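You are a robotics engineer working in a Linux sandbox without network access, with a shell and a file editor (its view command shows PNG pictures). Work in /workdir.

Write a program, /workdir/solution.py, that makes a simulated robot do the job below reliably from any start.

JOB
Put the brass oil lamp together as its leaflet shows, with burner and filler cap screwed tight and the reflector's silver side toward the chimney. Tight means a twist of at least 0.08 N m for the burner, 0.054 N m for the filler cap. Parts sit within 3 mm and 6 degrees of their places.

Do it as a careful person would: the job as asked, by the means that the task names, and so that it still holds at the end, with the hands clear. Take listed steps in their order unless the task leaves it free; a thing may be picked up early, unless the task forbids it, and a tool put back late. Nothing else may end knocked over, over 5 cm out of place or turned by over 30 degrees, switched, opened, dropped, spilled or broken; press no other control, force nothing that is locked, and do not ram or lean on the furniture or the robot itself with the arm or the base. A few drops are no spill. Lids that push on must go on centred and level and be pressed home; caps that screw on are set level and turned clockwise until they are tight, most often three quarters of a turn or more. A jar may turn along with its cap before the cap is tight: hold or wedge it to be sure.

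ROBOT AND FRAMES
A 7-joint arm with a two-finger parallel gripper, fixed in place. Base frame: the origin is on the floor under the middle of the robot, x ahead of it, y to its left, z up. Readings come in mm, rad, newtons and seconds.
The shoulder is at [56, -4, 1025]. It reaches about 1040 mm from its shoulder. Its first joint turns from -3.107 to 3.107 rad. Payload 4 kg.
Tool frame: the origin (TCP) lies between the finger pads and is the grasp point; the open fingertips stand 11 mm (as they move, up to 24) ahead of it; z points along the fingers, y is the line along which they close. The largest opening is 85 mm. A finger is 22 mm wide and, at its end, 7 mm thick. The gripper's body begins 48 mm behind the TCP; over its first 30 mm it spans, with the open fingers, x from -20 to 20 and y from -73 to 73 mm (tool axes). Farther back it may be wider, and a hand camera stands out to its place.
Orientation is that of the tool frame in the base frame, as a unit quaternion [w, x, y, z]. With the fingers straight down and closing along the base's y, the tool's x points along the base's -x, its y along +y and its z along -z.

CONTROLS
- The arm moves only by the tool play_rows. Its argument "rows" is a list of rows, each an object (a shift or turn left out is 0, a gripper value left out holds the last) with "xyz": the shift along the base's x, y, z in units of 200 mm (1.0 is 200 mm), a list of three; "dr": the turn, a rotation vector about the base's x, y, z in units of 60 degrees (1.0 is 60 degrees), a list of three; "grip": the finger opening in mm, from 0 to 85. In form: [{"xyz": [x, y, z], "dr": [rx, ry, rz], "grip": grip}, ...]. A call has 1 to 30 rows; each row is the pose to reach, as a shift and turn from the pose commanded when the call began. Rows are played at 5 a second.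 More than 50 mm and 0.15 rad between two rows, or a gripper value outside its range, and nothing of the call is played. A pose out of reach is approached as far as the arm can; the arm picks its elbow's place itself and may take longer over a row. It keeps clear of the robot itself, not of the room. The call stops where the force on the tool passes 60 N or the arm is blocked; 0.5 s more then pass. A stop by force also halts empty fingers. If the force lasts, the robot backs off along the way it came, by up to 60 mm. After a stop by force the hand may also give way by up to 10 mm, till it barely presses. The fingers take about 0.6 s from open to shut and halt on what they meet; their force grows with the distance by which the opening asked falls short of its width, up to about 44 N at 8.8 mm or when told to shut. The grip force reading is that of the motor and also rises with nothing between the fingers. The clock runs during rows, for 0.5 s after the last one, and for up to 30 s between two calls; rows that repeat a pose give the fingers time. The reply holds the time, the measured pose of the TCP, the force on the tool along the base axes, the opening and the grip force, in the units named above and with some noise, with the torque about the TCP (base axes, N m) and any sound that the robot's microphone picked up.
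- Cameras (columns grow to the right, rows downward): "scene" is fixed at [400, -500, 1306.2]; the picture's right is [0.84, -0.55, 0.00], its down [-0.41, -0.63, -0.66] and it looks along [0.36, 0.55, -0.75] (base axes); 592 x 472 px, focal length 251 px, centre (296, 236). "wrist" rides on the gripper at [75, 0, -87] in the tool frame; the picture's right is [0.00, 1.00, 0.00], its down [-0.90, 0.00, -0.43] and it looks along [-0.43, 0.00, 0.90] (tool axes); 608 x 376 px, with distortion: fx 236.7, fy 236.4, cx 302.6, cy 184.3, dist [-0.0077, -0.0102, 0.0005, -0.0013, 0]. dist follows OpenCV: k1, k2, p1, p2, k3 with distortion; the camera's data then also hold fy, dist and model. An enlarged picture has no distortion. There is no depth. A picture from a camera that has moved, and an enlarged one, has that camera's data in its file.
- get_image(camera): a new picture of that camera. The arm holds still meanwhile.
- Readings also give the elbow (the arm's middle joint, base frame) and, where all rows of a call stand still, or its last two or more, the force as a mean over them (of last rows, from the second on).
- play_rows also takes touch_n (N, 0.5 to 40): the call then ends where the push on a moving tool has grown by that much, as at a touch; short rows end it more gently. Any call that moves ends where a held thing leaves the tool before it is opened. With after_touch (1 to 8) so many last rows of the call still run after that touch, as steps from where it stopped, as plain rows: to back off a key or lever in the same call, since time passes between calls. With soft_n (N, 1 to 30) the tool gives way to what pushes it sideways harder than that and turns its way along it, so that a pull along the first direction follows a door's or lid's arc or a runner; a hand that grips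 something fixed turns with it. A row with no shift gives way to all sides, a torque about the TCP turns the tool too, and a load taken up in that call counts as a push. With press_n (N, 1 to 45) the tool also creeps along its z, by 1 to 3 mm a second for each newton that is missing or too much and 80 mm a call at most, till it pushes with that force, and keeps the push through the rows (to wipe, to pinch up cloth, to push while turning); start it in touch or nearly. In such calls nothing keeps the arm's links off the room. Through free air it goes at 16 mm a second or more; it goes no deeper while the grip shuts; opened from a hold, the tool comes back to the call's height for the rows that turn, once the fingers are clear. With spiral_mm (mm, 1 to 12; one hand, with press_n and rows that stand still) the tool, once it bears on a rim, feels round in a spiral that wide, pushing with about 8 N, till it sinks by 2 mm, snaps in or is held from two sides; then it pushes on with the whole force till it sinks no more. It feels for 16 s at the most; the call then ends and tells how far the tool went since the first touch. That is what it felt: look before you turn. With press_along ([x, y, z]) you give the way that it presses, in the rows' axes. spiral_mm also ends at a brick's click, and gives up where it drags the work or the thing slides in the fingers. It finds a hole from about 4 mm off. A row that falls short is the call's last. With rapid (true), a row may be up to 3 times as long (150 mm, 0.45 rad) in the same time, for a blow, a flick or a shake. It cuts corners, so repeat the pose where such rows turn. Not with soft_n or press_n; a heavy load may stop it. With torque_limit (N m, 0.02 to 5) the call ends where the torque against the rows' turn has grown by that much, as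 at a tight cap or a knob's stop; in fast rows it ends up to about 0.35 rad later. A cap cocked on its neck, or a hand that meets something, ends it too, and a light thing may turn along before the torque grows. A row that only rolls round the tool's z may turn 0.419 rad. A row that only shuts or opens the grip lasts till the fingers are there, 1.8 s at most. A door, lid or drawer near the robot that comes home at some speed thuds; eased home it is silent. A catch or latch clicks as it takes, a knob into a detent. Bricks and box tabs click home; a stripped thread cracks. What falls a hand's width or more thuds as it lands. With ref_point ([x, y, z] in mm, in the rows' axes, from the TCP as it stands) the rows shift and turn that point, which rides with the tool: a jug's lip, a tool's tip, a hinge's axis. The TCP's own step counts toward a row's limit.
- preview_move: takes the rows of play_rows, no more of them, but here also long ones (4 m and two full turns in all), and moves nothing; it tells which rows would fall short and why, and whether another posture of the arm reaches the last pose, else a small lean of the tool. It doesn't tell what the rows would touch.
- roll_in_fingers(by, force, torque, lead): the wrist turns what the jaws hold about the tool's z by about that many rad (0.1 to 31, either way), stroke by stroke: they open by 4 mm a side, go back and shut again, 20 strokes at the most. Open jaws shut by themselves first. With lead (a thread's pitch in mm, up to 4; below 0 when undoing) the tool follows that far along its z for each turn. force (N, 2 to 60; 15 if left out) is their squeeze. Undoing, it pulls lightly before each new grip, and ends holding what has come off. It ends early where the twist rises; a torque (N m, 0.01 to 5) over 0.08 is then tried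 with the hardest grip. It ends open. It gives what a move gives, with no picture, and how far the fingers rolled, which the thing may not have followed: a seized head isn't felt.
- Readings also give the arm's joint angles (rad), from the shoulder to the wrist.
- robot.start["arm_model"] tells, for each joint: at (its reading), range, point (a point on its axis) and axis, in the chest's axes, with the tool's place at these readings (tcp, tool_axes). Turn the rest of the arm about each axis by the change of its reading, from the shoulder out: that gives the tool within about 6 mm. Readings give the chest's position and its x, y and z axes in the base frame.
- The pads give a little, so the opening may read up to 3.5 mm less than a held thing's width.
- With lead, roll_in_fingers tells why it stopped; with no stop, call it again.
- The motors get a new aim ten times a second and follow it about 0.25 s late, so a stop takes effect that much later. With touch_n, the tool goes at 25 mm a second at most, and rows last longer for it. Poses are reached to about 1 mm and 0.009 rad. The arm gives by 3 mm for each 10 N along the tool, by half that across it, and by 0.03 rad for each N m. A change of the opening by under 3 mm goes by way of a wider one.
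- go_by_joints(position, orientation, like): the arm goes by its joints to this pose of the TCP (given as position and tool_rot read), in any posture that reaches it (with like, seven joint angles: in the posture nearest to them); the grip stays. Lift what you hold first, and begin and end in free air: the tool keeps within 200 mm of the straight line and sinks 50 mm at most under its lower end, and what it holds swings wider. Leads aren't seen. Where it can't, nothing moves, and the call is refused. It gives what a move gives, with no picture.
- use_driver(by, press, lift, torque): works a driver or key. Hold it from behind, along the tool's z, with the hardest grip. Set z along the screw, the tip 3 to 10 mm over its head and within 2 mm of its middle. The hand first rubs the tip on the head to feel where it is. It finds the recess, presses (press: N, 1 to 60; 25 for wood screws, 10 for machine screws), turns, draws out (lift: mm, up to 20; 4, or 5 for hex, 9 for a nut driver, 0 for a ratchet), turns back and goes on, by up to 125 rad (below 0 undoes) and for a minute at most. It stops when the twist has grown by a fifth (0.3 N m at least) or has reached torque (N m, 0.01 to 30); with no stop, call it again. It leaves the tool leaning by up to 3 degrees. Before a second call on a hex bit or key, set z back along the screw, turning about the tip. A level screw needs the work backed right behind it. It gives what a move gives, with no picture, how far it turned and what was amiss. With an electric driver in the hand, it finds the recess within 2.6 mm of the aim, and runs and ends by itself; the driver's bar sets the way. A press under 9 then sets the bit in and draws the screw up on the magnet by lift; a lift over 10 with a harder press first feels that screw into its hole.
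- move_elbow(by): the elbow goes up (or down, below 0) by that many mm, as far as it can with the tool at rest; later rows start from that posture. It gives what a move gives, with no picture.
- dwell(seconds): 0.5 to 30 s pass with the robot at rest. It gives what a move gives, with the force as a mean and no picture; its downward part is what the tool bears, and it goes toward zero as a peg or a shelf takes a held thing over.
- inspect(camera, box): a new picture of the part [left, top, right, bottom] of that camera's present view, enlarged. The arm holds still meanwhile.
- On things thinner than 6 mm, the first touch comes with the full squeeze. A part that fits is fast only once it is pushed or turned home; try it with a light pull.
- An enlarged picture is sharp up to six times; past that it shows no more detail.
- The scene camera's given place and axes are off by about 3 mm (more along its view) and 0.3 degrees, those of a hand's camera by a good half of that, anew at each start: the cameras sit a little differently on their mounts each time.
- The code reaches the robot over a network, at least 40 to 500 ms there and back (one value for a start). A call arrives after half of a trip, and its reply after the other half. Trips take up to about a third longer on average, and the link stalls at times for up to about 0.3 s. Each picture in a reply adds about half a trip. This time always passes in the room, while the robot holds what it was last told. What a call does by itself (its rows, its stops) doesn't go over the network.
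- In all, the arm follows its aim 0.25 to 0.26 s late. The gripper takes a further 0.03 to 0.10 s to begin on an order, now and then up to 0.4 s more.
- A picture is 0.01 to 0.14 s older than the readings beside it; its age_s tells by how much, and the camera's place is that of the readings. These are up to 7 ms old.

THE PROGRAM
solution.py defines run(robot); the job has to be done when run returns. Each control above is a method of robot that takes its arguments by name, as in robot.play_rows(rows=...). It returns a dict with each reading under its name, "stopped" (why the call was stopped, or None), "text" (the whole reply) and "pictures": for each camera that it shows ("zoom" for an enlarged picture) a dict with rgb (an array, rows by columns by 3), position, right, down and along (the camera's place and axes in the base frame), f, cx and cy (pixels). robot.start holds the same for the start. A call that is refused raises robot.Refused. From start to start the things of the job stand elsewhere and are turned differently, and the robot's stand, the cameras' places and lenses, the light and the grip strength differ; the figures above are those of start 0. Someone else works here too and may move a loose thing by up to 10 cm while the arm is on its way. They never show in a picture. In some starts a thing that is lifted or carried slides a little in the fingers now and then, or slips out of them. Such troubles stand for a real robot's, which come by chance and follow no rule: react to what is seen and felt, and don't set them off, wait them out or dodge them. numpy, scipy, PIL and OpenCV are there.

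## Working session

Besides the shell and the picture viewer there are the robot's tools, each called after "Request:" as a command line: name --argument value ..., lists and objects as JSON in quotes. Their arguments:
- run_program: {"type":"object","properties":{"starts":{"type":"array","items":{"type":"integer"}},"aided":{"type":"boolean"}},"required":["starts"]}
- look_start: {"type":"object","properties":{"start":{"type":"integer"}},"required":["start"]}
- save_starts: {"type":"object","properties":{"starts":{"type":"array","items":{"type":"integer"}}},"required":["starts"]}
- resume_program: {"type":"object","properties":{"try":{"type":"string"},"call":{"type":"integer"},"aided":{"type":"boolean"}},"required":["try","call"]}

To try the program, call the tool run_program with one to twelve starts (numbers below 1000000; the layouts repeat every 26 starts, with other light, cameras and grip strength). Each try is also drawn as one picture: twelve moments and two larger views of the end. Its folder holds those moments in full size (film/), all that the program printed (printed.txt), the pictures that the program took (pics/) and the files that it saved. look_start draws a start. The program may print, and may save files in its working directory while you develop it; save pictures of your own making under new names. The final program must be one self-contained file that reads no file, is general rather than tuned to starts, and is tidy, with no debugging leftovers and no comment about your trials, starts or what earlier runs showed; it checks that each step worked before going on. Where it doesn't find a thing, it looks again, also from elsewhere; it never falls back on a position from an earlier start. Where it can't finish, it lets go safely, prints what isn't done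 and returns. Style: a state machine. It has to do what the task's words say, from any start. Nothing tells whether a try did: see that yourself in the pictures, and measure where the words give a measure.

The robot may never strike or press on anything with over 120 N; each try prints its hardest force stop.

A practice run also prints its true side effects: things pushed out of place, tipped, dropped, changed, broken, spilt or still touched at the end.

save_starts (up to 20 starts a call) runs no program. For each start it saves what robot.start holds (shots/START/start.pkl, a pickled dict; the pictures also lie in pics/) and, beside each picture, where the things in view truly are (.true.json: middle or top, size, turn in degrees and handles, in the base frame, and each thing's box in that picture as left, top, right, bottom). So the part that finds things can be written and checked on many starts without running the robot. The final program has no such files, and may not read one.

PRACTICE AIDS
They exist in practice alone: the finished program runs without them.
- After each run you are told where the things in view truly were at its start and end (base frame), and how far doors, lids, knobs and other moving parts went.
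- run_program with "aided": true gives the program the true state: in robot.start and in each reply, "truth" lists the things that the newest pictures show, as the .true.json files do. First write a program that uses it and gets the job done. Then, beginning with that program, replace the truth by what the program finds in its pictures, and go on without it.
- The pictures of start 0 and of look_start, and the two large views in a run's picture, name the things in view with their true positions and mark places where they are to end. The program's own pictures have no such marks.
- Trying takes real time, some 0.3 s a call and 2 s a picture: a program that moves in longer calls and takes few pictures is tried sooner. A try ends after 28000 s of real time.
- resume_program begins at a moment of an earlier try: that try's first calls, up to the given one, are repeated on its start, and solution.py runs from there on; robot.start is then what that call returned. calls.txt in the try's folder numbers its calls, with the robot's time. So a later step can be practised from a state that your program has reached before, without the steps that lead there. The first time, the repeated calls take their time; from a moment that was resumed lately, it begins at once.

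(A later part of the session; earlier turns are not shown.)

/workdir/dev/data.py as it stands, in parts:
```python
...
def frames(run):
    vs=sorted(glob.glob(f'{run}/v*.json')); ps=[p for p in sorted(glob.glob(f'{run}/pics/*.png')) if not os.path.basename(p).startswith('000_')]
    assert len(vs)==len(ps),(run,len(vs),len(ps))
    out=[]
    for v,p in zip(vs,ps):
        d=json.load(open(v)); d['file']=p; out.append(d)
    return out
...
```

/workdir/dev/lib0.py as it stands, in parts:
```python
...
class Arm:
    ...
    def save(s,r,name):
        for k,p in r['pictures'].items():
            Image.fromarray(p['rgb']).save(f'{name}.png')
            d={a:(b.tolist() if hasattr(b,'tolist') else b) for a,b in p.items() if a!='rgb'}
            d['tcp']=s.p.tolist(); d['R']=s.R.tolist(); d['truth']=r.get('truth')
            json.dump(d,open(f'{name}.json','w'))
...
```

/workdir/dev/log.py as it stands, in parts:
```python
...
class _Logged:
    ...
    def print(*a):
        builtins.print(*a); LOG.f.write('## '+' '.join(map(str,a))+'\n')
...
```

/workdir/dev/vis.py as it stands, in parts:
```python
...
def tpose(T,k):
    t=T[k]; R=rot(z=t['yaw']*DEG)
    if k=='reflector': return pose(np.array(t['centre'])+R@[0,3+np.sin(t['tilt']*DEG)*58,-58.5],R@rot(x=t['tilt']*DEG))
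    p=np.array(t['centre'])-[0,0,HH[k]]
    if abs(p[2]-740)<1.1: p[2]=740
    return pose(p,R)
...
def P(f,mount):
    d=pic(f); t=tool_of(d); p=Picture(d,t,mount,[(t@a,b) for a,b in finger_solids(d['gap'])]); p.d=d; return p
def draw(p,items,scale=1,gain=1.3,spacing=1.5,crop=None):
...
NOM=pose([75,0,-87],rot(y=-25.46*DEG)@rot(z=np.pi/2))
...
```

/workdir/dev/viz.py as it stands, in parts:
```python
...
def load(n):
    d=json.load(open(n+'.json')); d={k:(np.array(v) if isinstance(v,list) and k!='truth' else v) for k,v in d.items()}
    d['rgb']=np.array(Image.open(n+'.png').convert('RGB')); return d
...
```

```bash
cd /workdir && cat dev/j1.py dev/log.py dev/data.py dev/vis.py dev/d1.py
```

```text
Grip=namedtuple('Grip','width opening tips')
GRIP={'cap':Grip(24.3,42,4),'burner':Grip(54,72,27),'wick':Grip(10.5,28,35),'dome':Grip(36.6,54,15.5),'reflector':Grip(6,28,81),'chimney':Grip(36.5,56,128)}
def from_truth(world):
    H={'base':37,'cap':7.5,'burner':22.5,'wick':23.5,'dome':17,'chimney':82.5,'block':11}
    for k,t in LOG.truth.items():
        R=rot(z=t['yaw']*DEG)
        if k in H: world.poses[k]=pose(np.array(t['centre'])-[0,0,H[k]],R)
        if k=='tin': world.fixtures=[(pose(t['centre'],R),np.array(t['size'])/2)]
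        if k=='reflector': world.poses[k]=pose(np.array(t['centre'])+R@[0,3+np.sin(t['tilt']*DEG)*58,-58.5],R)
def zoom(arm,points,tag,pad=1.25):
    cam=arm.tool@pose(CAMERA_IN_TOOL,np.array([[0,1,0],[-.9023,0,-.431],[-.431,0,.9023]]).T)
    q=apply(inv(cam),points); uv=q[:,:2]/q[:,2:]*236.7+[302.6,184.3]
    lo,hi=uv.min(0),uv.max(0); c=(lo+hi)/2; h=min(188,max(188/6,(hi-lo)[1]/2*pad,(hi-lo)[0]/2*pad*376/608)); w=h*608/376
    c=np.clip(c,[w,h],[608-w,376-h]); LOG.tag=tag
    arm.robot.inspect(camera='wrist',box=[float(v) for v in (c[0]-w,c[1]-h,c[0]+w,c[1]+h)])
def grasp_pose(name,frame,heading,lean):
    g=GRIP[name]; tool=hand_pose([0,0,0],heading,lean)
    tips=apply(frame,[0,-STEM_BEHIND_DISC*(name=='reflector'),g.tips+ (6 if name!='cap' else 9)*abs(np.sin(lean))])
    return shifted(tool,tips-tool[:3,2]*tips_ahead(g.width))
RISE={'cap':18,'burner':14,'wick':39,'dome':40,'reflector':23,'chimney':40}
def run(robot):
    world=World(); arm=Arm(robot,world); from_truth(world)
    arm.shift([0,0,max(0,1080-arm.place[2])])
    for y in (-380,-200,-20,160):
        t=hand_pose([0,0,0],0,15*DEG); t=shifted(t,np.array([570,y,1220])-apply(t,CAMERA_IN_TOOL))
        arm.travel(t); LOG.tag='survey'; robot.inspect(camera='wrist',box=[130,0,478,215]); from_truth(world)
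    LOG.tag='scene'; robot.get_image(camera='scene'); from_truth(world)
    sp=robot.start['pictures']['scene']; q=(np.array([[x,y,z] for x in(420,800) for y in(-480,230) for z in(740,860)])-sp['position'])@np.array([sp['right'],sp['down'],sp['along']]).T; uv=q[:,:2]/q[:,2:]*sp['f']+[sp['cx'],sp['cy']]
    lo=np.clip(uv.min(0),0,[592,472]); hi=np.clip(uv.max(0),0,[592,472]); LOG.tag='scenezoom'; robot.inspect(camera='scene',box=[float(v) for v in(*lo,*hi)])
    B=world.poses['base']; b=arm.reach.bearing(B[:3,3])
    for roll,lean,h in ((0,25,160),(90,10,110),(-90,10,110),(0,10,60)):
        t=hand_pose(B[:3,3]+[0,0,74+h],b+roll*DEG,lean*DEG); t=shifted(t,-t[:3,2]*h*0+toward(b+roll*DEG)*-h*np.tan(lean*DEG)); t=arm.tool_at(arm.drawn_in(arm.coordinates(t)))
        if world.clearance([t],arm.points())<15: t=arm.tool_at(arm.drawn_in(arm.coordinates(shifted(t,[0,0,70]))))
        arm.travel(t); zoom(arm,apply(B,PART_POINTS['base']),'base',1.1); from_truth(world)
    for name in ORDER:
      try:
        for attempt in range(3):
            F=world.poses[name]; best=None; cloud=hand_points(GRIP[name].opening); S=world.seat(name)
            heads=[yaw_of(F),yaw_of(F)+np.pi] if name=='reflector' else np.arange(0,360,15)*DEG
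            for lean in np.array([0,8,16,24])*DEG:
                if name not in('cap','burner','reflector') and not arm.reach.allows(shifted(grasp_pose(name,S,arm.reach.bearing(S[:3,3]),lean),[0,0,RISE[name]+5])): continue
                for hd in heads:
                    t=grasp_pose(name,F,hd,lean); up=shifted(t,[0,0,70])
                    if not(arm.reach.allows(t) and arm.reach.allows(up)): continue
                    c=world.clearance([shifted(t,[0,0,z]) for z in (0,25,50,70)],cloud,(name,),False)
                    sc=min(c,14)-lean/DEG*.3-abs(arm.coordinates(t)[3])*.7
                    if c>3 and (best is None or sc>best[0]): best=(sc,t,c,lean)
            if best is None: raise Setback('no grasp')
            _,t,c,lean=best; LOG.f.write(f'## {name} lean {lean/DEG} clear {c}\n')
            arm.set_opening(GRIP[name].opening); arm.travel(shifted(t,[0,0,70])); zoom(arm,apply(F,PART_POINTS[name]),'look '+name,1.5); robot.get_image(camera='wrist'); from_truth(world)
            if np.linalg.norm(world.poses[name][:3,3]-F[:3,3])<2: break
            print('MOVED',name,F[:3,3],world.poses[name][:3,3])
        if LOG.truth[name]['tilt']>10: print('lying'); continue
        arm.go_straight(shifted(t,[0,0,8])); arm.settle(shifted(t,[0,0,8])); arm.shift([0,0,t[2,3]-arm.place[2]]); arm.set_opening(0)
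        if arm.gap<3: robot.get_image(camera='scene'); raise Setback('empty')
        arm.held=name; arm.in_hand=inv(arm.tool)@F
        def check(tag):
            zoom(arm,apply(arm.tool@arm.in_hand,PART_POINTS[name]),tag+' '+name,1.2); from_truth(world)
            d=(inv(arm.tool)@world.poses[name])[:3,3]-arm.in_hand[:3,3]; tl=LOG.truth[name]['tilt']
            if np.abs(d).max()>1.6 or tl>1.5: print('SLID',name,tag,np.round(d,1),tl)
            return d
        check('grip'); arm.shift([0,0,25]); check('lift')
        S=world.seat(name); cl=arm.points(); best=None
        for hd in ([0] if name=='reflector' else np.arange(0,360,15)*DEG):
            g=(S if name=='reflector' else pose(S[:3,3],rot(z=hd)))@inv(arm.in_hand); up=shifted(g,[0,0,RISE[name]])
            if not arm.reach.allows(up): continue
            c=world.clearance([g,up],hand_points(arm.gap),(name,'base','burner','dome','wick','cap'),False); sc=min(c,20)-abs(arm.coordinates(g)[3]-(2.3 if name in('cap','burner') and lean==0 else 0))
            if best is None or sc>best[0]: best=(sc,g)
        if best is None:
            print('cannot reach seat',name); arm.shift([0,0,-25],step=2,touch_n=3); arm.held=None; arm.set_opening(GRIP[name].opening); arm.shift([0,0,50]); continue
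        g=best[1]; up=shifted(g,[0,0,RISE[name]]); arm.travel(up); d=check('over')
        if np.abs(d).max()>1.6: up=up@pose(-d); g=g@pose(-d)
        arm.settle(up,arm.in_hand[:3,3])
        arm.shift([0,0,-RISE[name]-2],step=2.5,touch_n=3); LOG.f.write(f'## short {arm.place[2]-g[2,3]}\n')
        if arm.place[2]-g[2,3]>5.5:
            arm.shift([0,0,0],rest=4,press_n=8,spiral_mm=4,press_along=[0,0,-1]); LOG.f.write(f'## spiral {arm.place[2]-g[2,3]}\n'); arm.shift([0,0,4])
        check('down')
        if name in('cap','burner') and lean==0:
            for k in range(6):
                p=arm.place; roll=arm.coordinates(arm.tool,arm.reply['joint angles'][6])[3]; stop=arm.shift([0,0,0],[0,0,-(roll+2.3)],turn_step=.14,rest=0,press_n=8,torque_limit=0.2)
                if stop: LOG.f.write(f'## stroke {k} {arm.place[2]-g[2,3]}\n'); break
                p=arm.place; arm.held=None; arm.shift([0,0,4]); arm.set_opening(GRIP[name].width+9); arm.shift([0,0,14]); arm.shift([0,0,0],[0,0,4.6],turn_step=.4); t=hand_pose(p,heading_of(arm.tool)); arm.go_straight(t); arm.settle(t); arm.set_opening(0)
        arm.held=None; arm.set_opening(GRIP[name].width+12); arm.go_straight(arm.tool_at(arm.drawn_in(arm.coordinates(shifted(arm.tool,[0,0,50])))))
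        zoom(arm,apply(world.poses['base'],PART_POINTS['base']),'after '+name,1.3); from_truth(world)
        e=np.round(world.poses[name][:3,3]-world.seat(name)[:3,3],1)
        if np.abs(e).max()>2: print(' end',name,e,LOG.truth[name]['tilt'])
      except Setback as e:
        print('SETBACK',name,e,arm.place,arm.reply['stopped']); robot.dwell(seconds=2); LOG.tag='setback'; robot.get_image(camera='wrist'); robot.get_image(camera='scene'); print({k:LOG.truth[name][k] for k in('centre','tilt')}); from_truth(world)
        arm.held=None; arm.set_opening(60); arm.go_straight(arm.tool_at(arm.drawn_in(arm.coordinates(shifted(arm.tool,[0,0,60])))))


# ---- development wrapper
import json as _json, time as _time
from PIL import Image as _Image
class _Logged:
    def __init__(s, robot):
        s._r=robot; s.start=robot.start; s.Refused=robot.Refused; s.n=0; s.f=open('log.txt','w'); s.tag=''; s.truth={}; s.last=robot.start; s.grip=85
        s._truth(robot.start,True)
    def _truth(s,r,quiet=False):
        for t in r.get('truth') or []:
            if 'size' not in t: continue
            k=t['name'].split()[-1]; o=s.truth.get(k)
            if o and not quiet and (np.abs(np.subtract(o['centre'],t['centre'])).max()>1.5 or abs(o['tilt']-t['tilt'])>1):
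                s.f.write(f"      truth {k} {t['centre']} y{t['yaw']} t{t['tilt']}\n")
            s.truth[k]=t
    def __getattr__(s,name):
        fn=getattr(s._r,name)
        def call(**kw):
            r=fn(**kw); s.n+=1
            if 'position' in r: s.last=r
            opt={k:v for k,v in kw.items() if k not in('rows','box','camera')}
            if 'rows' in kw: opt['n']=len(kw['rows']); opt['g']=round(kw['rows'][-1]['grip'],1); opt['d']=np.round(np.array(kw['rows'][-1]['xyz'])*200,1).tolist()
            known=('clock','position','tool_rot','contact_force','ft_torque','finger_gap','grasp_force','joint angles','elbow','chest position','chest axes',"joints allow a turn about the tool's z of",'mean force','stops so far')
            extra=[l[:130] for l in r['text'].split('\n') if l.split(':')[0] not in known] if name not in('inspect','get_image') else []
            s.f.write(f"{s.n} {name} {opt} t{r.get('clock')} p{r.get('position')} F{r.get('contact_force')} Tz{(r.get('ft_torque') or [0,0,None])[2]} gap{r.get('finger_gap')} gf{r.get('grasp_force')} {extra or ''}\n")
            s._truth(r)
            for k,p in r.get('pictures',{}).items():
                d={a:(b.tolist() if hasattr(b,'tolist') else b) for a,b in p.items() if a!='rgb'}
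                d.update(tcp=s.last['position'],quat=s.last['tool_rot'],gap=s.last['finger_gap'],truth=s.truth,tag=s.tag,kind=k,call=s.n)
                _json.dump(d,open(f'v{s.n:03d}.json','w'))
            s.f.flush()
            return r
        return call
_run=run
def run(robot):
    global LOG, print
    LOG=_Logged(robot); t=_time.time(); import builtins
    def print(*a):
        builtins.print(*a); LOG.f.write('## '+' '.join(map(str,a))+'\n')
    try: _run(LOG)
    finally: print('real',round(_time.time()-t),'s, cpu',round(_time.process_time()),'calls',LOG.n); LOG.f.flush()
import json,glob,os,numpy as np
from PIL import Image
def frames(run):
    vs=sorted(glob.glob(f'{run}/v*.json')); ps=[p for p in sorted(glob.glob(f'{run}/pics/*.png')) if not os.path.basename(p).startswith('000_')]
    assert len(vs)==len(ps),(run,len(vs),len(ps))
    out=[]
    for v,p in zip(vs,ps):
        d=json.load(open(v)); d['file']=p; out.append(d)
    return out
def pic(d):
    d={k:(np.array(v) if isinstance(v,list) else v) for k,v in d.items()}
    d['rgb']=np.array(Image.open(d['file']).convert('RGB')); return d
import sys; sys.path.insert(0,'/workdir/dev'); sys.path.insert(0,'/workdir')
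import glob as _g
for _f in sorted(_g.glob('/workdir/src/p[1-5]*.py')): exec(compile(open(_f).read(),_f,'exec'))
from data import *; from viz import cat
np.set_printoptions(precision=2,suppress=True,linewidth=200)
HH={'base':37,'cap':7.5,'burner':22.5,'wick':23.5,'dome':17,'chimney':82.5,'block':11}
def tpose(T,k):
    t=T[k]; R=rot(z=t['yaw']*DEG)
    if k=='reflector': return pose(np.array(t['centre'])+R@[0,3+np.sin(t['tilt']*DEG)*58,-58.5],R@rot(x=t['tilt']*DEG))
    p=np.array(t['centre'])-[0,0,HH[k]]
    if abs(p[2]-740)<1.1: p[2]=740
    return pose(p,R)
def tool_of(d):
    w,x,y,z=d['quat']; return pose(d['tcp'],Rotation.from_quat([x,y,z,w]).as_matrix())
def P(f,mount):
    d=pic(f); t=tool_of(d); p=Picture(d,t,mount,[(t@a,b) for a,b in finger_solids(d['gap'])]); p.d=d; return p
def draw(p,items,scale=1,gain=1.3,spacing=1.5,crop=None):
    im=np.clip(p.rgb*gain,0,255).astype(np.uint8); im=cv2.resize(im,None,fx=scale,fy=scale,interpolation=cv2.INTER_CUBIC); allq=[]
    for name,F in items:
        pts,_=p.edges_of(SHAPES[name] if isinstance(name,str) else name,F,spacing); q=(p.project(pts)[0]+.5)*scale-.5; allq.append(q)
        for u in q:
            if abs(u).max()<5000: cv2.circle(im,(int(u[0]*16),int(u[1]*16)),10,(255,0,255),-1,cv2.LINE_AA,4)
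    if crop:
        q=np.vstack(allq); lo=np.maximum(q.min(0)-crop,0).astype(int); hi=(q.max(0)+crop).astype(int); im=im[lo[1]:hi[1],lo[0]:hi[0]]
    return im
STARTS=[0,2,3,4,6,7,8,11,12,14,15,16]

NOM=pose([75,0,-87],rot(y=-25.46*DEG)@rot(z=np.pi/2))
def side_pic(n,M,off=(-.5,.37,-.7)):
    from viz import load
    d=load(n); st=pose(d['position']-off,Rotation.from_matrix(np.c_[d['right'],d['down'],d['along']]).as_matrix()); p=Picture(d,st@inv(NOM),M); p.d=d; return p
from vis import *
import time
for s in [int(a) for a in sys.argv[1:]]:
    fs=frames(f'runs/017_start{s}'); ps=[P(f,NOM) for f in fs if f['tag']=='survey']; T=fs[4]['truth']; ground=np.median(np.vstack([p.colours(grid(120,8)+[660,-150,740])[0] for p in ps]),0); line=f'{s:2d}'
    for k in('base','block','burner','chimney','dome','cap'):
        t=time.time(); S=SHAPES[k][:1] if k=='base' else SHAPES[k]; rests=[pose([0,0,740],rot(z=a*DEG)) for a in (range(0,360,8) if k=='block' else [0])]
        c=hunt(k,S,rests,(350,-560),(860,300),ps,6 if k=='block' else 3); good=bad=0; rank=-1; seen=[]
        for F in c[:200]:
            if any(np.linalg.norm(F[:3,3]-x)<10 for x in seen): continue
            seen.append(F[:3,3]); F=refine(k,S,F,ps,4,6*DEG); l=likeness(k,S,F,ps,ground); e=np.linalg.norm((F-tpose(T,k))[:2,3])
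            if e<5:
                if rank<0: rank=len(seen)-1
                good=max(good,l)
            elif e>25 and l>bad: bad=l; bp=F[:2,3]
            if len(seen)>7: break
        near=min(T,key=lambda j:np.linalg.norm(np.array(T[j]['centre'][:2])-bp))
        line+=f' | {k} r{rank} {good:.2f}/{bad:.2f}{near[:3] if bad>.3 else ""} {time.time()-t:.0f}s'
    print(line,flush=True)
```

```bash
cd /workdir && sed -i 's/good=bad=0; rank=-1; seen=\[\]/good=bad=0; rank=-1; seen=[]; bp=np.zeros(2)/' dev/d1.py && (timeout 560 python dev/d1.py 0 2 3 4 6 7 > /tmp/a.txt 2>&1 & timeout 560 python dev/d1.py 8 11 12 14 15 16 > /tmp/b.txt 2>&1; wait; cat /tmp/a.txt /tmp/b.txt)
```

```text
 0 | base r0 0.81/0.00 4s | block r-1 0.00/0.56dom 10s | burner r0 0.75/0.00 3s | chimney r0 0.64/0.41bur 2s | dome r0 0.58/0.44cap 2s | cap r0 0.70/0.45tin 2s
 2 | base r0 0.84/0.00 4s | block r-1 0.00/0.62cap 10s | burner r0 0.91/0.40ref 3s | chimney r0 0.62/0.43cap 3s | dome r0 0.65/0.34cap 2s | cap r0 0.83/0.39tin 1s
 3 | base r0 0.81/0.00 4s | block r-1 0.00/0.56dom 10s | burner r0 0.89/0.00 3s | chimney r0 0.66/0.48dom 3s | dome r0 0.67/0.31cap 2s | cap r0 0.87/0.44tin 2s
 4 | base r0 0.78/0.00 4s | block r-1 0.00/0.63cap 10s | burner r0 0.89/0.09 3s | chimney r0 0.66/0.41dom 3s | dome r1 0.58/0.40cap 2s | cap r0 0.86/0.41tin 1s
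 6 | base r0 0.85/0.00 4s | block r2 0.83/0.56blo 9s | burner r0 0.87/0.13 2s | chimney r0 0.72/0.33chi 3s | dome r0 0.69/0.38cap 2s | cap r0 0.90/0.42bur 2s
 7 | base r0 0.84/0.50bas 4s | block r2 0.82/0.02 10s | burner r-1 0.00/0.60bas 3s | chimney r0 0.49/0.38dom 2s | dome r0 0.69/0.45cap 2s | cap r0 0.90/0.38tin 2s
 8 | base r0 0.84/0.00 4s | block r6 0.73/0.60cap 10s | burner r0 0.89/0.14 3s | chimney r0 0.67/0.46dom 2s | dome r0 0.70/0.41cap 2s | cap r0 0.88/0.42bur 2s
11 | base r0 0.80/0.00 4s | block r6 0.79/0.64chi 10s | burner r0 0.89/0.08 3s | chimney r0 0.76/0.40dom 3s | dome r1 0.60/0.34cap 2s | cap r0 0.85/0.48bur 2s
12 | base r0 0.82/0.47bas 4s | block r1 0.72/0.61chi 10s | burner r0 0.89/0.47bas 3s | chimney r0 0.65/0.41dom 3s | dome r0 0.66/0.37cap 2s | cap r0 0.90/0.41tin 2s
14 | base r0 0.84/0.00 4s | block r0 0.76/0.60bur 9s | burner r0 0.86/0.00 3s | chimney r0 0.61/0.43dom 2s | dome r0 0.67/0.36cap 2s | cap r0 0.85/0.52bur 2s
15 | base r0 0.87/0.53dom 4s | block r2 0.73/0.66blo 10s | burner r0 0.88/0.55dom 3s | chimney r0 0.71/0.40dom 2s | dome r0 0.66/0.32dom 2s | cap r0 0.88/0.50bur 2s
16 | base r0 0.85/0.51bas 4s | block r0 0.84/0.78blo 10s | burner r0 0.84/0.49bas 3s | chimney r1 0.58/0.41cap 3s | dome r1 0.65/0.40cap 2s | cap r0 0.88/0.49bas 2s
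```

View /workdir/start0/pics/000_scene.png

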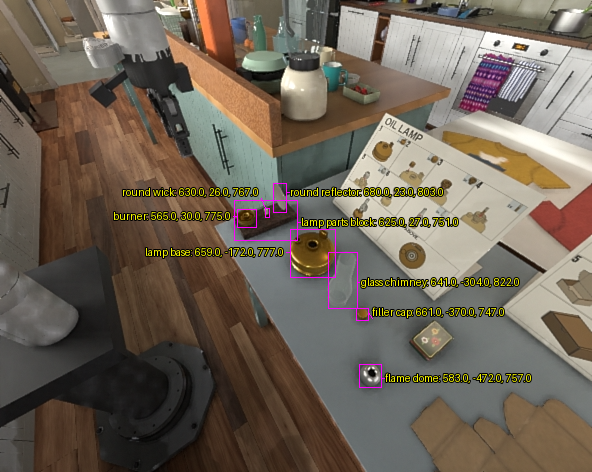

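```bash
cd /workdir && cat dev/viz.py && cat > dev/d2.py <<'EOF'
from vis import *
rows=[]
for s in [int(a) for a in sys.argv[1:]]:
    fs=frames(f'runs/017_start{s}'); ps=[P(f,NOM) for f in fs if f['tag']=='survey']; T=fs[4]['truth']
    rows.append(np.hstack([cv2.resize(draw(p,[('block',tpose(T,'block'))],spacing=8),None,fx=.75,fy=.75,interpolation=cv2.INTER_AREA) for p in ps[::-1]]))
Image.fromarray(np.vstack(rows)).save('m.png')
EOF
python dev/d2.py 0 2 3 4
```

```text
import numpy as np, json, cv2
from PIL import Image
def load(n):
    d=json.load(open(n+'.json')); d={k:(np.array(v) if isinstance(v,list) and k!='truth' else v) for k,v in d.items()}
    d['rgb']=np.array(Image.open(n+'.png').convert('RGB')); return d
def proj(d,P):
    v=np.asarray(P,float)-d['position']; z=v@d['along']; x=v@d['right']/z; y=v@d['down']/z
    if 'dist' in d:
        k1,k2,p1,p2,k3=d['dist']; r2=x*x+y*y; g=1+k1*r2+k2*r2*r2
        x,y=x*g+2*p1*x*y+p2*(r2+2*x*x),y*g+p1*(r2+2*y*y)+2*p2*x*y
    return np.stack([d['cx']+d['f']*x,d['cy']+d.get('fy',d['f'])*y],-1)
def plane(d,o,u,v,ur,vr,s,grid=5,gain=1.3):
    U=np.arange(ur[0],ur[1],1/s); V=np.arange(vr[1],vr[0],-1/s)
    P=np.array(o,float)+U[None,:,None]*np.array(u)+V[:,None,None]*np.array(v)
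    q=proj(d,P).astype(np.float32)-0.5
    im=cv2.remap(d['rgb'],q[...,0],q[...,1],cv2.INTER_CUBIC); im=np.clip(im*float(gain),0,255).astype(np.uint8)
    ov=im.copy()
    for a in range(int(np.ceil(ur[0]/grid))*grid,int(ur[1]),grid):
        x=int(round((a-ur[0])*s)); cv2.line(ov,(x,0),(x,im.shape[0]),(0,255,255),1)
    for a in range(int(np.ceil(vr[0]/grid))*grid,int(vr[1]),grid):
        y=int(round((vr[1]-a)*s)); cv2.line(ov,(0,y),(im.shape[1],y),(0,255,255),1)
    im=cv2.addWeighted(im,.75,ov,.25,0)
    for a in range(int(np.ceil(ur[0]/grid/2))*grid*2,int(ur[1]),grid*2): cv2.putText(im,str(a),(int((a-ur[0])*s)-6,12),0,.4,(255,255,255),1)
    for a in range(int(np.ceil(vr[0]/grid/2))*grid*2,int(vr[1]),grid*2): cv2.putText(im,str(a),(0,int((vr[1]-a)*s)+4),0,.4,(255,255,255),1)
    return im
def side(n,c,ur,vr,s,grid=5):
    d=load(n); v=np.array(c[:2])-d['position'][:2]; v/=np.linalg.norm(v)
    return plane(d,c,[v[1],-v[0],0],[0,0,1],ur,vr,s,grid)
def cat(ims,out,cols=3):
    h=max(i.shape[0] for i in ims); w=max(i.shape[1] for i in ims); rows=(len(ims)+cols-1)//cols
    M=np.zeros((h*rows,w*cols,3),np.uint8)
    for k,i in enumerate(ims): M[k//cols*h:k//cols*h+i.shape[0],k%cols*w:k%cols*w+i.shape[1]]=i
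    Image.fromarray(M).save(out)
```

View /workdir/m.png

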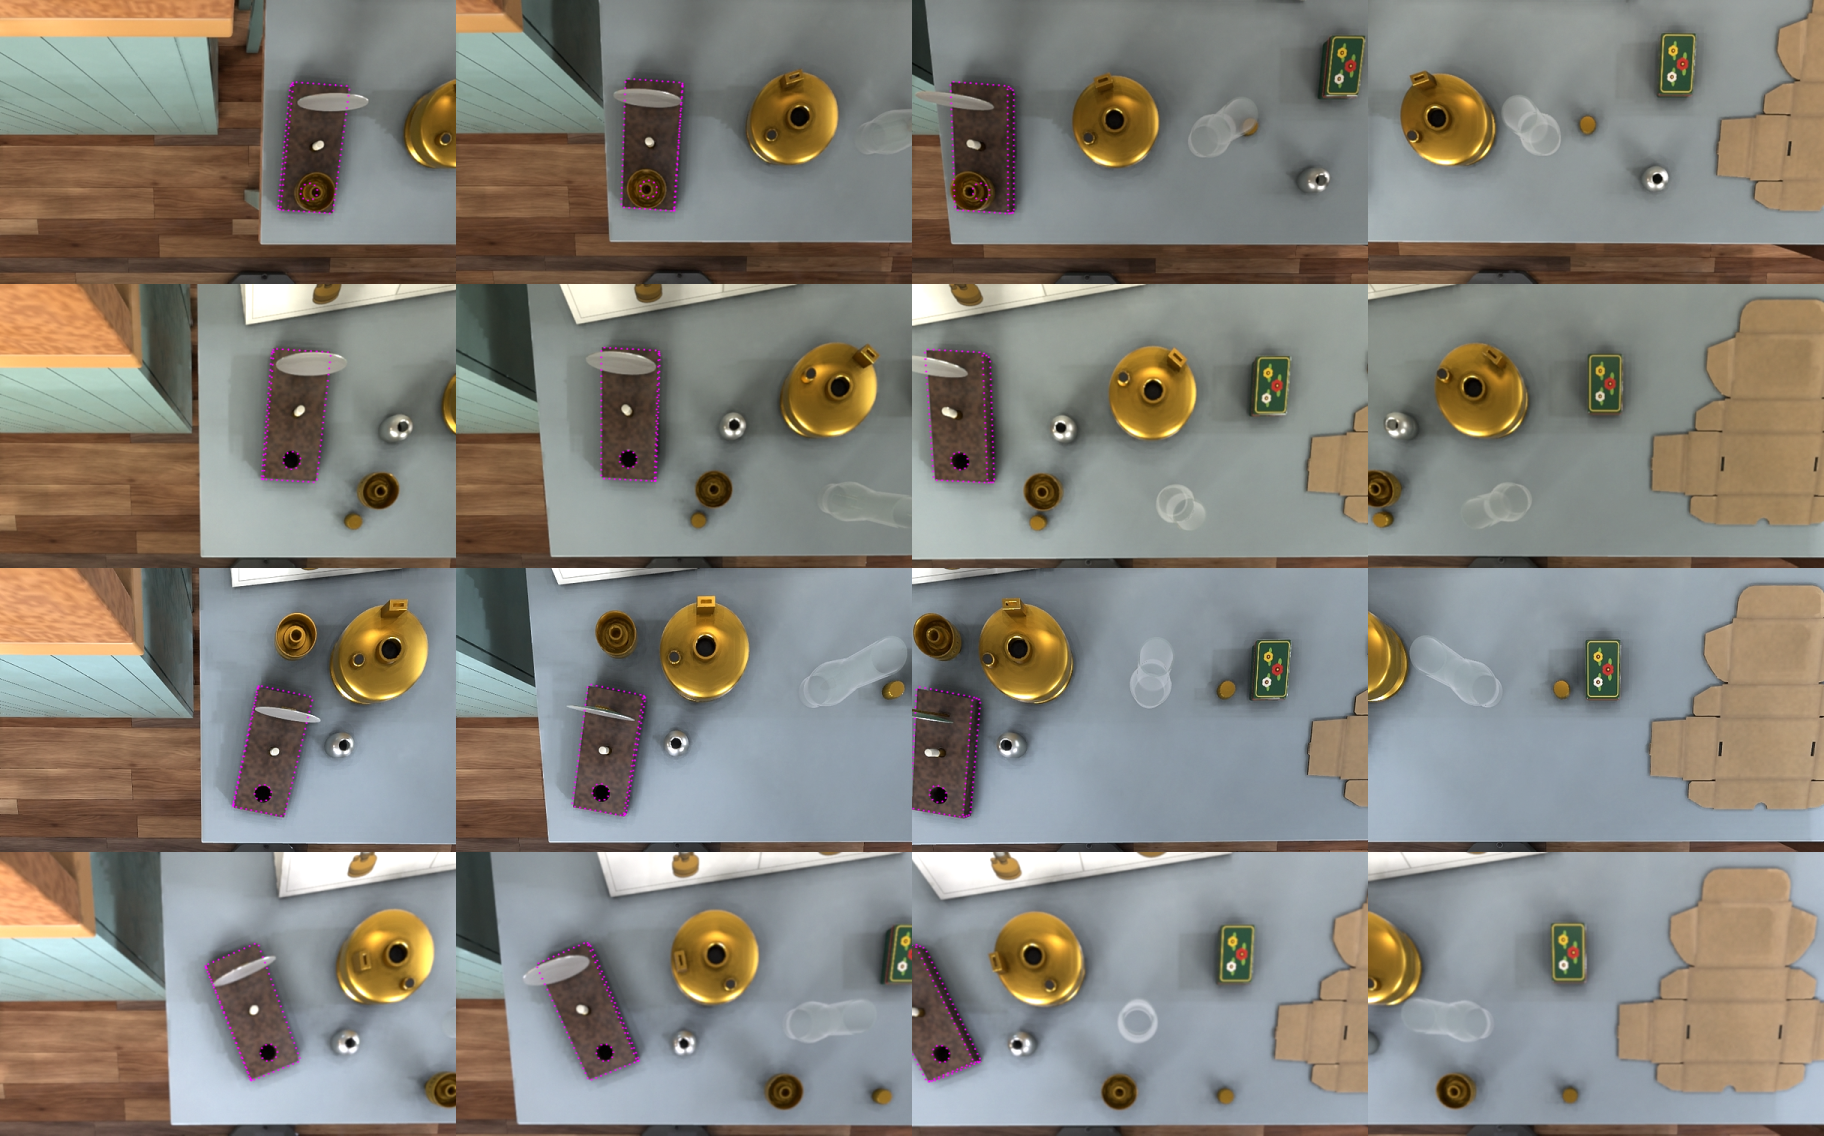

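```bash
cd /workdir && grep -n "## cap" -A48 runs/017_start3/log.txt | cut -c1-260 | sed -n '8,48p'; for r in runs/017_start*; do echo $r $(grep -h "^## \(short\|spiral\|stroke\|[a-z]* lean\)" $r/log.txt | awk '{ if ($3=="lean") printf "| %s L%d ", $2, $4; else if ($2=="stroke") printf "k%d ", $3; else printf "%s%.1f ", substr($2,1,2), $3}'); done
```

```text
33-32 get_image {} tNone pNone FNone TzNone gapNone gfNone 
34-33 play_rows {'n': 4, 'g': 42.0, 'd': [0.5, 0.0, -62.8]} t56.4 p[666.0, -335.7, 774.3] F[1.2, 0.6, -0.3] Tz0.01 gap42.4 gf0.1 
35-34 play_rows {'n': 2, 'g': 42.0, 'd': [0.0, 0.7, 1.0]} t57.3 p[666.3, -334.5, 776.0] F[-0.2, 0.1, 0.1] Tz-0.01 gap42.4 gf0.1 
36-35 play_rows {'n': 2, 'g': 42.0, 'd': [-0.3, -0.5, -0.7]} t58.3 p[666.3, -335.3, 775.1] F[-0.2, 0.9, 0.1] Tz0.01 gap42.4 gf0.1 
37-36 play_rows {'n': 2, 'g': 42.0, 'd': [0.0, 0.0, -7.8]} t59.3 p[665.8, -335.4, 767.2] F[-0.4, -0.1, 0.3] Tz0.02 gap42.4 gf0.1 
38-37 play_rows {'n': 2, 'g': 0.0, 'd': [0.0, 0.0, 0.0]} t60.5 p[665.9, -335.3, 767.4] F[-1.1, 0.1, -0.9] Tz-0.01 gap24.3 gf33.7 
39-38 inspect {} tNone pNone FNone TzNone gapNone gfNone 
40-39 play_rows {'n': 2, 'g': 0.0, 'd': [0.0, 0.0, 25.0]} t61.5 p[666.3, -333.9, 792.7] F[0.4, 0.5, -0.7] Tz0.02 gap24.3 gf33.8 
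41-      truth cap [666.0, -334.0, 773.0] y112.0 t0
42-40 inspect {} tNone pNone FNone TzNone gapNone gfNone 
43-41 play_rows {'n': 12, 'g': 0.0, 'd': [-17.5, 9.6, 173.7]} t64.8 p[648.3, -325.9, 965.8] F[0.5, 0.1, -0.4] Tz0.03 gap24.3 gf33.3 
44-      truth cap [648.0, -325.0, 946.0] y112.0 t0
45-42 play_rows {'n': 23, 'g': 0.0, 'd': [33.6, 221.4, 0.6]} t70.0 p[682.0, -104.4, 966.2] F[-0.1, 0.1, 0.1] Tz0.01 gap23.7 gf33.8 
46-      truth cap [682.0, -105.0, 946.0] y-112.0 t0
47-43 play_rows {'n': 11, 'g': 0.0, 'd': [13.9, 92.9, 0.2]} t72.8 p[695.8, -11.4, 965.8] F[0.8, 0.0, 0.2] Tz0.03 gap23.7 gf33.8 
48-      truth cap [696.0, -12.0, 946.0] y-51.0 t0
49-44 play_rows {'n': 10, 'g': 0.0, 'd': [0.1, -0.1, -124.4]} t75.3 p[696.8, -10.1, 842.3] F[-0.4, -0.2, -0.9] Tz0.02 gap23.7 gf34.1 
50-      truth cap [697.0, -11.0, 822.0] y-52.0 t0
51-45 inspect {} tNone pNone FNone TzNone gapNone gfNone 
52-46 play_rows {'n': 2, 'g': 0.0, 'd': [-0.9, -1.4, -0.9]} t76.6 p[695.9, -11.9, 841.1] F[0.6, -0.2, -0.9] Tz0.0 gap23.7 gf33.5 
53-47 play_rows {'touch_n': 3, 'n': 9, 'g': 0.0, 'd': [0.0, 0.0, -20.0]} t78.6 p[695.2, -11.4, 827.0] F[1.3, 2.5, 0.1] Tz-0.01 gap23.7 gf33.9 ["stopped in row 7: the force on the tool changed by as much as was asked; the commanded pose now lies on the row's li
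54-      truth cap [695.0, -11.0, 806.0] y-52.0 t0
55-## short 3.599999999999909
56-48 inspect {} tNone pNone FNone TzNone gapNone gfNone 
57-49 play_rows {'press_n': 8, 'torque_limit': 0.2, 'n': 28, 'g': 0.0, 'd': [0.0, 0.0, 0.0]} t85.2 p[695.5, -11.4, 825.8] F[-2.1, 3.6, 6.0] Tz0.01 gap23.7 gf34.0 
58-50 play_rows {'press_n': 8, 'torque_limit': 0.2, 'n': 5, 'g': 0.0, 'd': [0.0, 0.0, 0.0]} t86.9 p[695.3, -11.4, 825.6] F[-2.7, 2.4, 7.2] Tz0.03 gap23.7 gf33.5 
59-51 play_rows {'n': 2, 'g': 0.0, 'd': [0.0, 0.0, 4.0]} t87.8 p[695.3, -11.4, 825.6] F[-1.0, 2.8, 3.2] Tz0.03 gap23.7 gf34.1 
60-52 play_rows {'n': 2, 'g': 33.3, 'd': [0.0, 0.0, 0.0]} t89.5 p[695.4, -11.5, 825.7] F[1.3, -0.2, -0.2] Tz0.06 gap33.3 gf0.2 
61-53 play_rows {'n': 2, 'g': 33.3, 'd': [0.0, 0.0, 14.0]} t90.5 p[695.9, -12.2, 838.7] F[-0.2, 0.6, -0.2] Tz-0.05 gap33.3 gf0.0 
62-54 play_rows {'n': 13, 'g': 33.3, 'd': [0.0, 0.0, 0.0]} t95.5 p[695.6, -12.9, 837.8] F[-0.6, -0.8, -0.8] Tz-0.03 gap33.3 gf0.0 
63-55 play_rows {'n': 2, 'g': 33.3, 'd': [-0.3, 1.5, -12.2]} t96.4 p[694.8, -10.8, 826.0] F[-0.6, -0.5, 0.1] Tz0.01 gap33.3 gf0.0 
64-56 play_rows {'n': 2, 'g': 33.3, 'd': [0.5, -0.6, -0.4]} t97.4 p[695.0, -11.8, 825.7] F[-0.6, 0.1, 0.8] Tz0.01 gap33.3 gf0.0 
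65-57 play_rows {'n': 2, 'g': 33.3, 'd': [0.3, 0.4, -0.1]} t98.4 p[695.0, -11.8, 825.9] F[0.0, -0.9, -0.7] Tz0.01 gap33.3 gf0.0 
66-58 play_rows {'n': 2, 'g': 33.3, 'd': [0.3, 0.4, -0.3]} t99.4 p[695.7, -11.3, 824.9] F[0.6, 1.1, -0.2] Tz0.03 gap33.3 gf0.0 
67-59 play_rows {'n': 2, 'g': 0.0, 'd': [0.0, 0.0, 0.0]} t100.5 p[695.7, -11.5, 824.8] F[0.5, 0.2, 0.9] Tz0.0 gap24.8 gf33.6 
68-60 play_rows {'press_n': 8, 'torque_limit': 0.2, 'n': 28, 'g': 0.0, 'd': [0.0, 0.0, 0.0]} t107.0 p[695.8, -11.0, 823.9] F[-3.9, 0.1, 7.4] Tz0.01 gap24.8 gf33.7 
69-61 play_rows {'press_n': 8, 'torque_limit': 0.2, 'n': 5, 'g': 0.0, 'd': [0.0, 0.0, 0.0]} t108.6 p[695.9, -11.1, 823.7] F[-3.8, 1.4, 9.3] Tz0.02 gap24.8 gf33.9 
70-62 play_rows {'n': 2, 'g': 0.0, 'd': [0.0, 0.0, 4.0]} t109.6 p[695.9, -11.1, 823.8] F[-0.9, 1.8, 2.9] Tz-0.02 gap24.8 gf33.6 
71-63 play_rows {'n': 2, 'g': 33.3, 'd': [0.0, 0.0, 0.0]} t110.8 p[695.9, -11.4, 821.9] F[-0.3, -0.1, -0.4] Tz-0.01 gap33.6 gf0.1 
72-64 play_rows {'n': 2, 'g': 33.3, 'd': [0.0, 0.0, 14.0]} t111.7 p[696.1, -12.2, 836.3] F[0.1, -0.3, 0.2] Tz-0.02 gap33.6 gf0.1 
73-65 play_rows {'n': 13, 'g': 33.3, 'd': [0.0, 0.0, 0.0]} t116.7 p[696.6, -11.3, 835.6] F[0.4, 0.0, 0.1] Tz-0.02 gap33.6 gf0.0 
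runs/017_start0 | cap L16 sh6.0 sp1.7 | burner L0 sh3.3 k3 | wick L0 sh-0.1 | dome L0 sh0.3 | reflector L0 sh16.7 sp-0.2 | chimney L0 sh-0.1
runs/017_start11 | cap L0 sh7.5 sp1.5 k2 | burner L0 sh6.1 sp2.8 k3 | wick L0 sh15.2 sp-0.6 | dome L0 sh0.2 | reflector L0 sh-0.5 | chimney L0 sh-0.4
runs/017_start12 | cap L0 sh2.4 k2 | burner L0 sh3.3 k3 | wick L0 sh-0.5 | dome L0 sh0.3 | reflector L0 sh-0.5 | chimney L0 sh-0.2
runs/017_start14 | cap L0 sh2.6 k2 | burner L0 sh2.9 k3 | wick L0 sh-0.4 | dome L0 sh0.0 | reflector L0 sh-0.5 | chimney L0 sh-0.4
runs/017_start15 | cap L0 sh2.6 k2 | burner L0 sh3.2 k3 | wick L0 sh-0.4 | dome L0 sh3.8 | reflector L0 sh3.6 | chimney L0 sh7.6 sp4.8
runs/017_start16 | cap L0 sh2.4 k2 | burner L0 sh3.4 k3 | wick L0 sh0.9 | dome L0 sh0.1 | reflector L0 | chimney L0 sh-0.3
runs/017_start2 | cap L8 sh2.8 | burner L0 sh3.2 k3 | wick L0 sh-0.6 | dome L0 sh4.4 | reflector L0 sh14.9 sp-0.2 | chimney L0 sh-0.5
runs/017_start3 | cap L0 sh3.6 k2 | burner L0 sh3.3 k3 | wick L0 sh-0.2 | dome L0 sh0.1 | reflector L0 sh-0.3 | chimney L0 sh-1.2
runs/017_start4 | cap L0 sh6.7 sp-0.9 k1 | burner L0 sh3.3 k3 | wick L0 sh-0.5 | dome L0 sh0.0 | reflector L0 sh-1.8 | chimney L0 sh-0.2
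runs/017_start6 | cap L0 sh5.1 k2 | burner L8 sh4.7 | wick L0 sh9.4 sp3.5 | dome L0 sh8.7 sp3.2 | reflector L0 sh-0.7 | chimney L8 sh3.4
runs/017_start7 | cap L0 sh2.2 k2 | burner L0 | wick L0 sh-2.7 | dome L0 sh-0.6 | reflector L0 sh-0.9 | chimney L0 sh-2.1
runs/017_start8 | cap L0 sh2.5 k2 | burner L0 sh7.5 sp3.3 k3 | wick L0 sh-0.6 | dome L0 sh-0.1 | reflector L0 sh-0.4 | chimney L16 sh-0.6
```

```bash
cd /workdir && for r in runs/017_start*; do echo $r $(python - <<EOF
import json,glob
vs=sorted(glob.glob('$r/v*.json')); out=[]
for v in vs:
    d=json.load(open(v))
    if d['tag'] in('scenezoom','down cap','after cap','down burner','after burner','after chimney'):
        b=d['truth']['base']; out.append('%s:%d,%d,%d'%(d['tag'][0]+d['tag'][-3:],*b['centre'][:2],b['yaw']))
print(*out)
EOF
); done; grep -h -B2 "## stroke" runs/017_start{3,12,14}/log.txt | cut -c1-330; grep -ho "sound[^']*\|click[^']*\|thud[^']*" runs/017*/log.txt runs/016*/log.txt | sort | uniq -c | head
```

```text
runs/017_start0 soom:659,-172,-73 dcap:649,-166,-71 acap:649,-166,-71 dner:649,-166,-71 aner:649,-166,-73 aney:649,-166,-73
runs/017_start11 soom:712,-86,-148 dcap:709,-84,-149 acap:710,-84,-150 dner:702,-76,-140 aner:702,-76,-141 aney:702,-76,-141
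runs/017_start12 soom:690,-125,-177 dcap:690,-125,-177 acap:690,-126,-177 dner:690,-126,-177 aner:692,-125,179 aney:692,-125,179
runs/017_start14 soom:718,12,-152 dcap:718,12,-152 acap:717,14,-155 dner:717,14,-155 aner:718,14,-156 aney:718,14,-156
runs/017_start15 soom:544,-12,-83 dcap:544,-12,-83 acap:544,-12,-83 dner:544,-13,-83 aner:544,-13,-83 aney:544,-13,-83
runs/017_start16 soom:683,105,-175 dcap:683,105,-175 acap:683,107,-178 dner:683,107,-179 aner:683,107,-179 aney:683,107,-179
runs/017_start2 soom:674,-223,-130 dcap:674,-223,-130 acap:674,-223,-130 dner:674,-223,-130 aner:674,-223,-130 aney:674,-223,-130
runs/017_start3 soom:708,-51,-89 dcap:708,-51,-89 acap:708,-51,-90 dner:708,-51,-90 aner:708,-51,-90 aney:708,-51,-90
runs/017_start4 soom:678,-66,12 dcap:666,-63,12 acap:670,-63,13 dner:670,-63,13 aner:670,-63,13 aney:670,-63,13
runs/017_start6 soom:619,-30,-167 dcap:619,-30,-167 acap:617,-31,-167 dner:616,-30,-168 aner:616,-30,-168 aney:611,-35,-161
runs/017_start7 soom:643,-183,-149 dcap:643,-183,-149 acap:643,-183,-149 aney:643,-183,-149
runs/017_start8 soom:683,-118,-121 dcap:683,-119,-120 acap:683,-119,-120 dner:676,-121,-121 aner:686,-123,-139 aney:686,-123,-139
72 play_rows {'n': 2, 'g': 0.0, 'd': [0.0, 0.0, 0.0]} t123.7 p[695.2, -10.9, 824.0] F[0.9, 0.2, 0.7] Tz0.01 gap24.9 gf33.2 
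73 play_rows {'press_n': 8, 'torque_limit': 0.2, 'n': 28, 'g': 0.0, 'd': [0.0, 0.0, 0.0]} t129.8 p[696.2, -11.9, 822.5] F[0.1, 0.3, 1.2] Tz-0.09 gap24.9 gf33.5 ['stopped in row 26: the torque grew by the amount asked; the commanded pose is now the measured one']
## stroke 2 -0.900000000000091
--
128 play_rows {'n': 2, 'g': 0.0, 'd': [0.0, 0.0, 0.0]} t223.2 p[708.1, -51.0, 845.1] F[-3.0, -0.2, 1.0] Tz0.03 gap55.0 gf33.8 
129 play_rows {'press_n': 8, 'torque_limit': 0.2, 'n': 28, 'g': 0.0, 'd': [0.0, 0.0, 0.0]} t227.0 p[708.6, -50.5, 844.3] F[1.7, 0.5, 0.2] Tz-0.12 gap55.0 gf33.4 ['stopped in row 15: the torque grew by the amount asked; the commanded pose is now the measured one']
## stroke 3 -0.3000000000000682
--
67 play_rows {'n': 2, 'g': 0.0, 'd': [0.0, 0.0, 0.0]} t116.3 p[730.1, -112.0, 823.6] F[-0.6, -0.1, 4.2] Tz-0.02 gap24.7 gf41.8 
68 play_rows {'press_n': 8, 'torque_limit': 0.2, 'n': 28, 'g': 0.0, 'd': [0.0, 0.0, 0.0]} t122.5 p[730.3, -112.1, 822.9] F[-0.7, -1.1, 0.7] Tz-0.06 gap24.7 gf41.5 ['stopped in row 26: the torque grew by the amount asked; the commanded pose is now the measured one']
## stroke 2 -0.20000000000015916
--
      truth cap [732.0, -114.0, 803.0] y120.0 t0
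      truth burner [692.0, -125.0, 820.0] y26.0 t0
## stroke 3 -0.29999999999984084
--
65 play_rows {'press_n': 8, 'torque_limit': 0.2, 'n': 28, 'g': 0.0, 'd': [0.0, 0.0, 0.0]} t130.8 p[748.8, 41.0, 823.4] F[1.1, -0.4, -0.1] Tz-0.05 gap24.0 gf42.1 ['stopped in row 27: the torque grew by the amount asked; the commanded pose is now the measured one']
      truth base [718.0, 14.0, 777.0] y-155.0 t0
## stroke 2 -0.5
--
123 play_rows {'n': 2, 'g': 0.0, 'd': [0.0, 0.0, 0.0]} t238.6 p[717.6, 13.7, 845.0] F[0.0, -0.8, 0.5] Tz0.0 gap54.8 gf41.4 
124 play_rows {'press_n': 8, 'torque_limit': 0.2, 'n': 28, 'g': 0.0, 'd': [0.0, 0.0, 0.0]} t242.9 p[717.7, 13.8, 844.3] F[-0.1, 0.0, -0.1] Tz-0.09 gap54.8 gf41.2 ['stopped in row 15: the torque grew by the amount asked; the commanded pose is now the measured one']
## stroke 3 -0.3000000000000682
```

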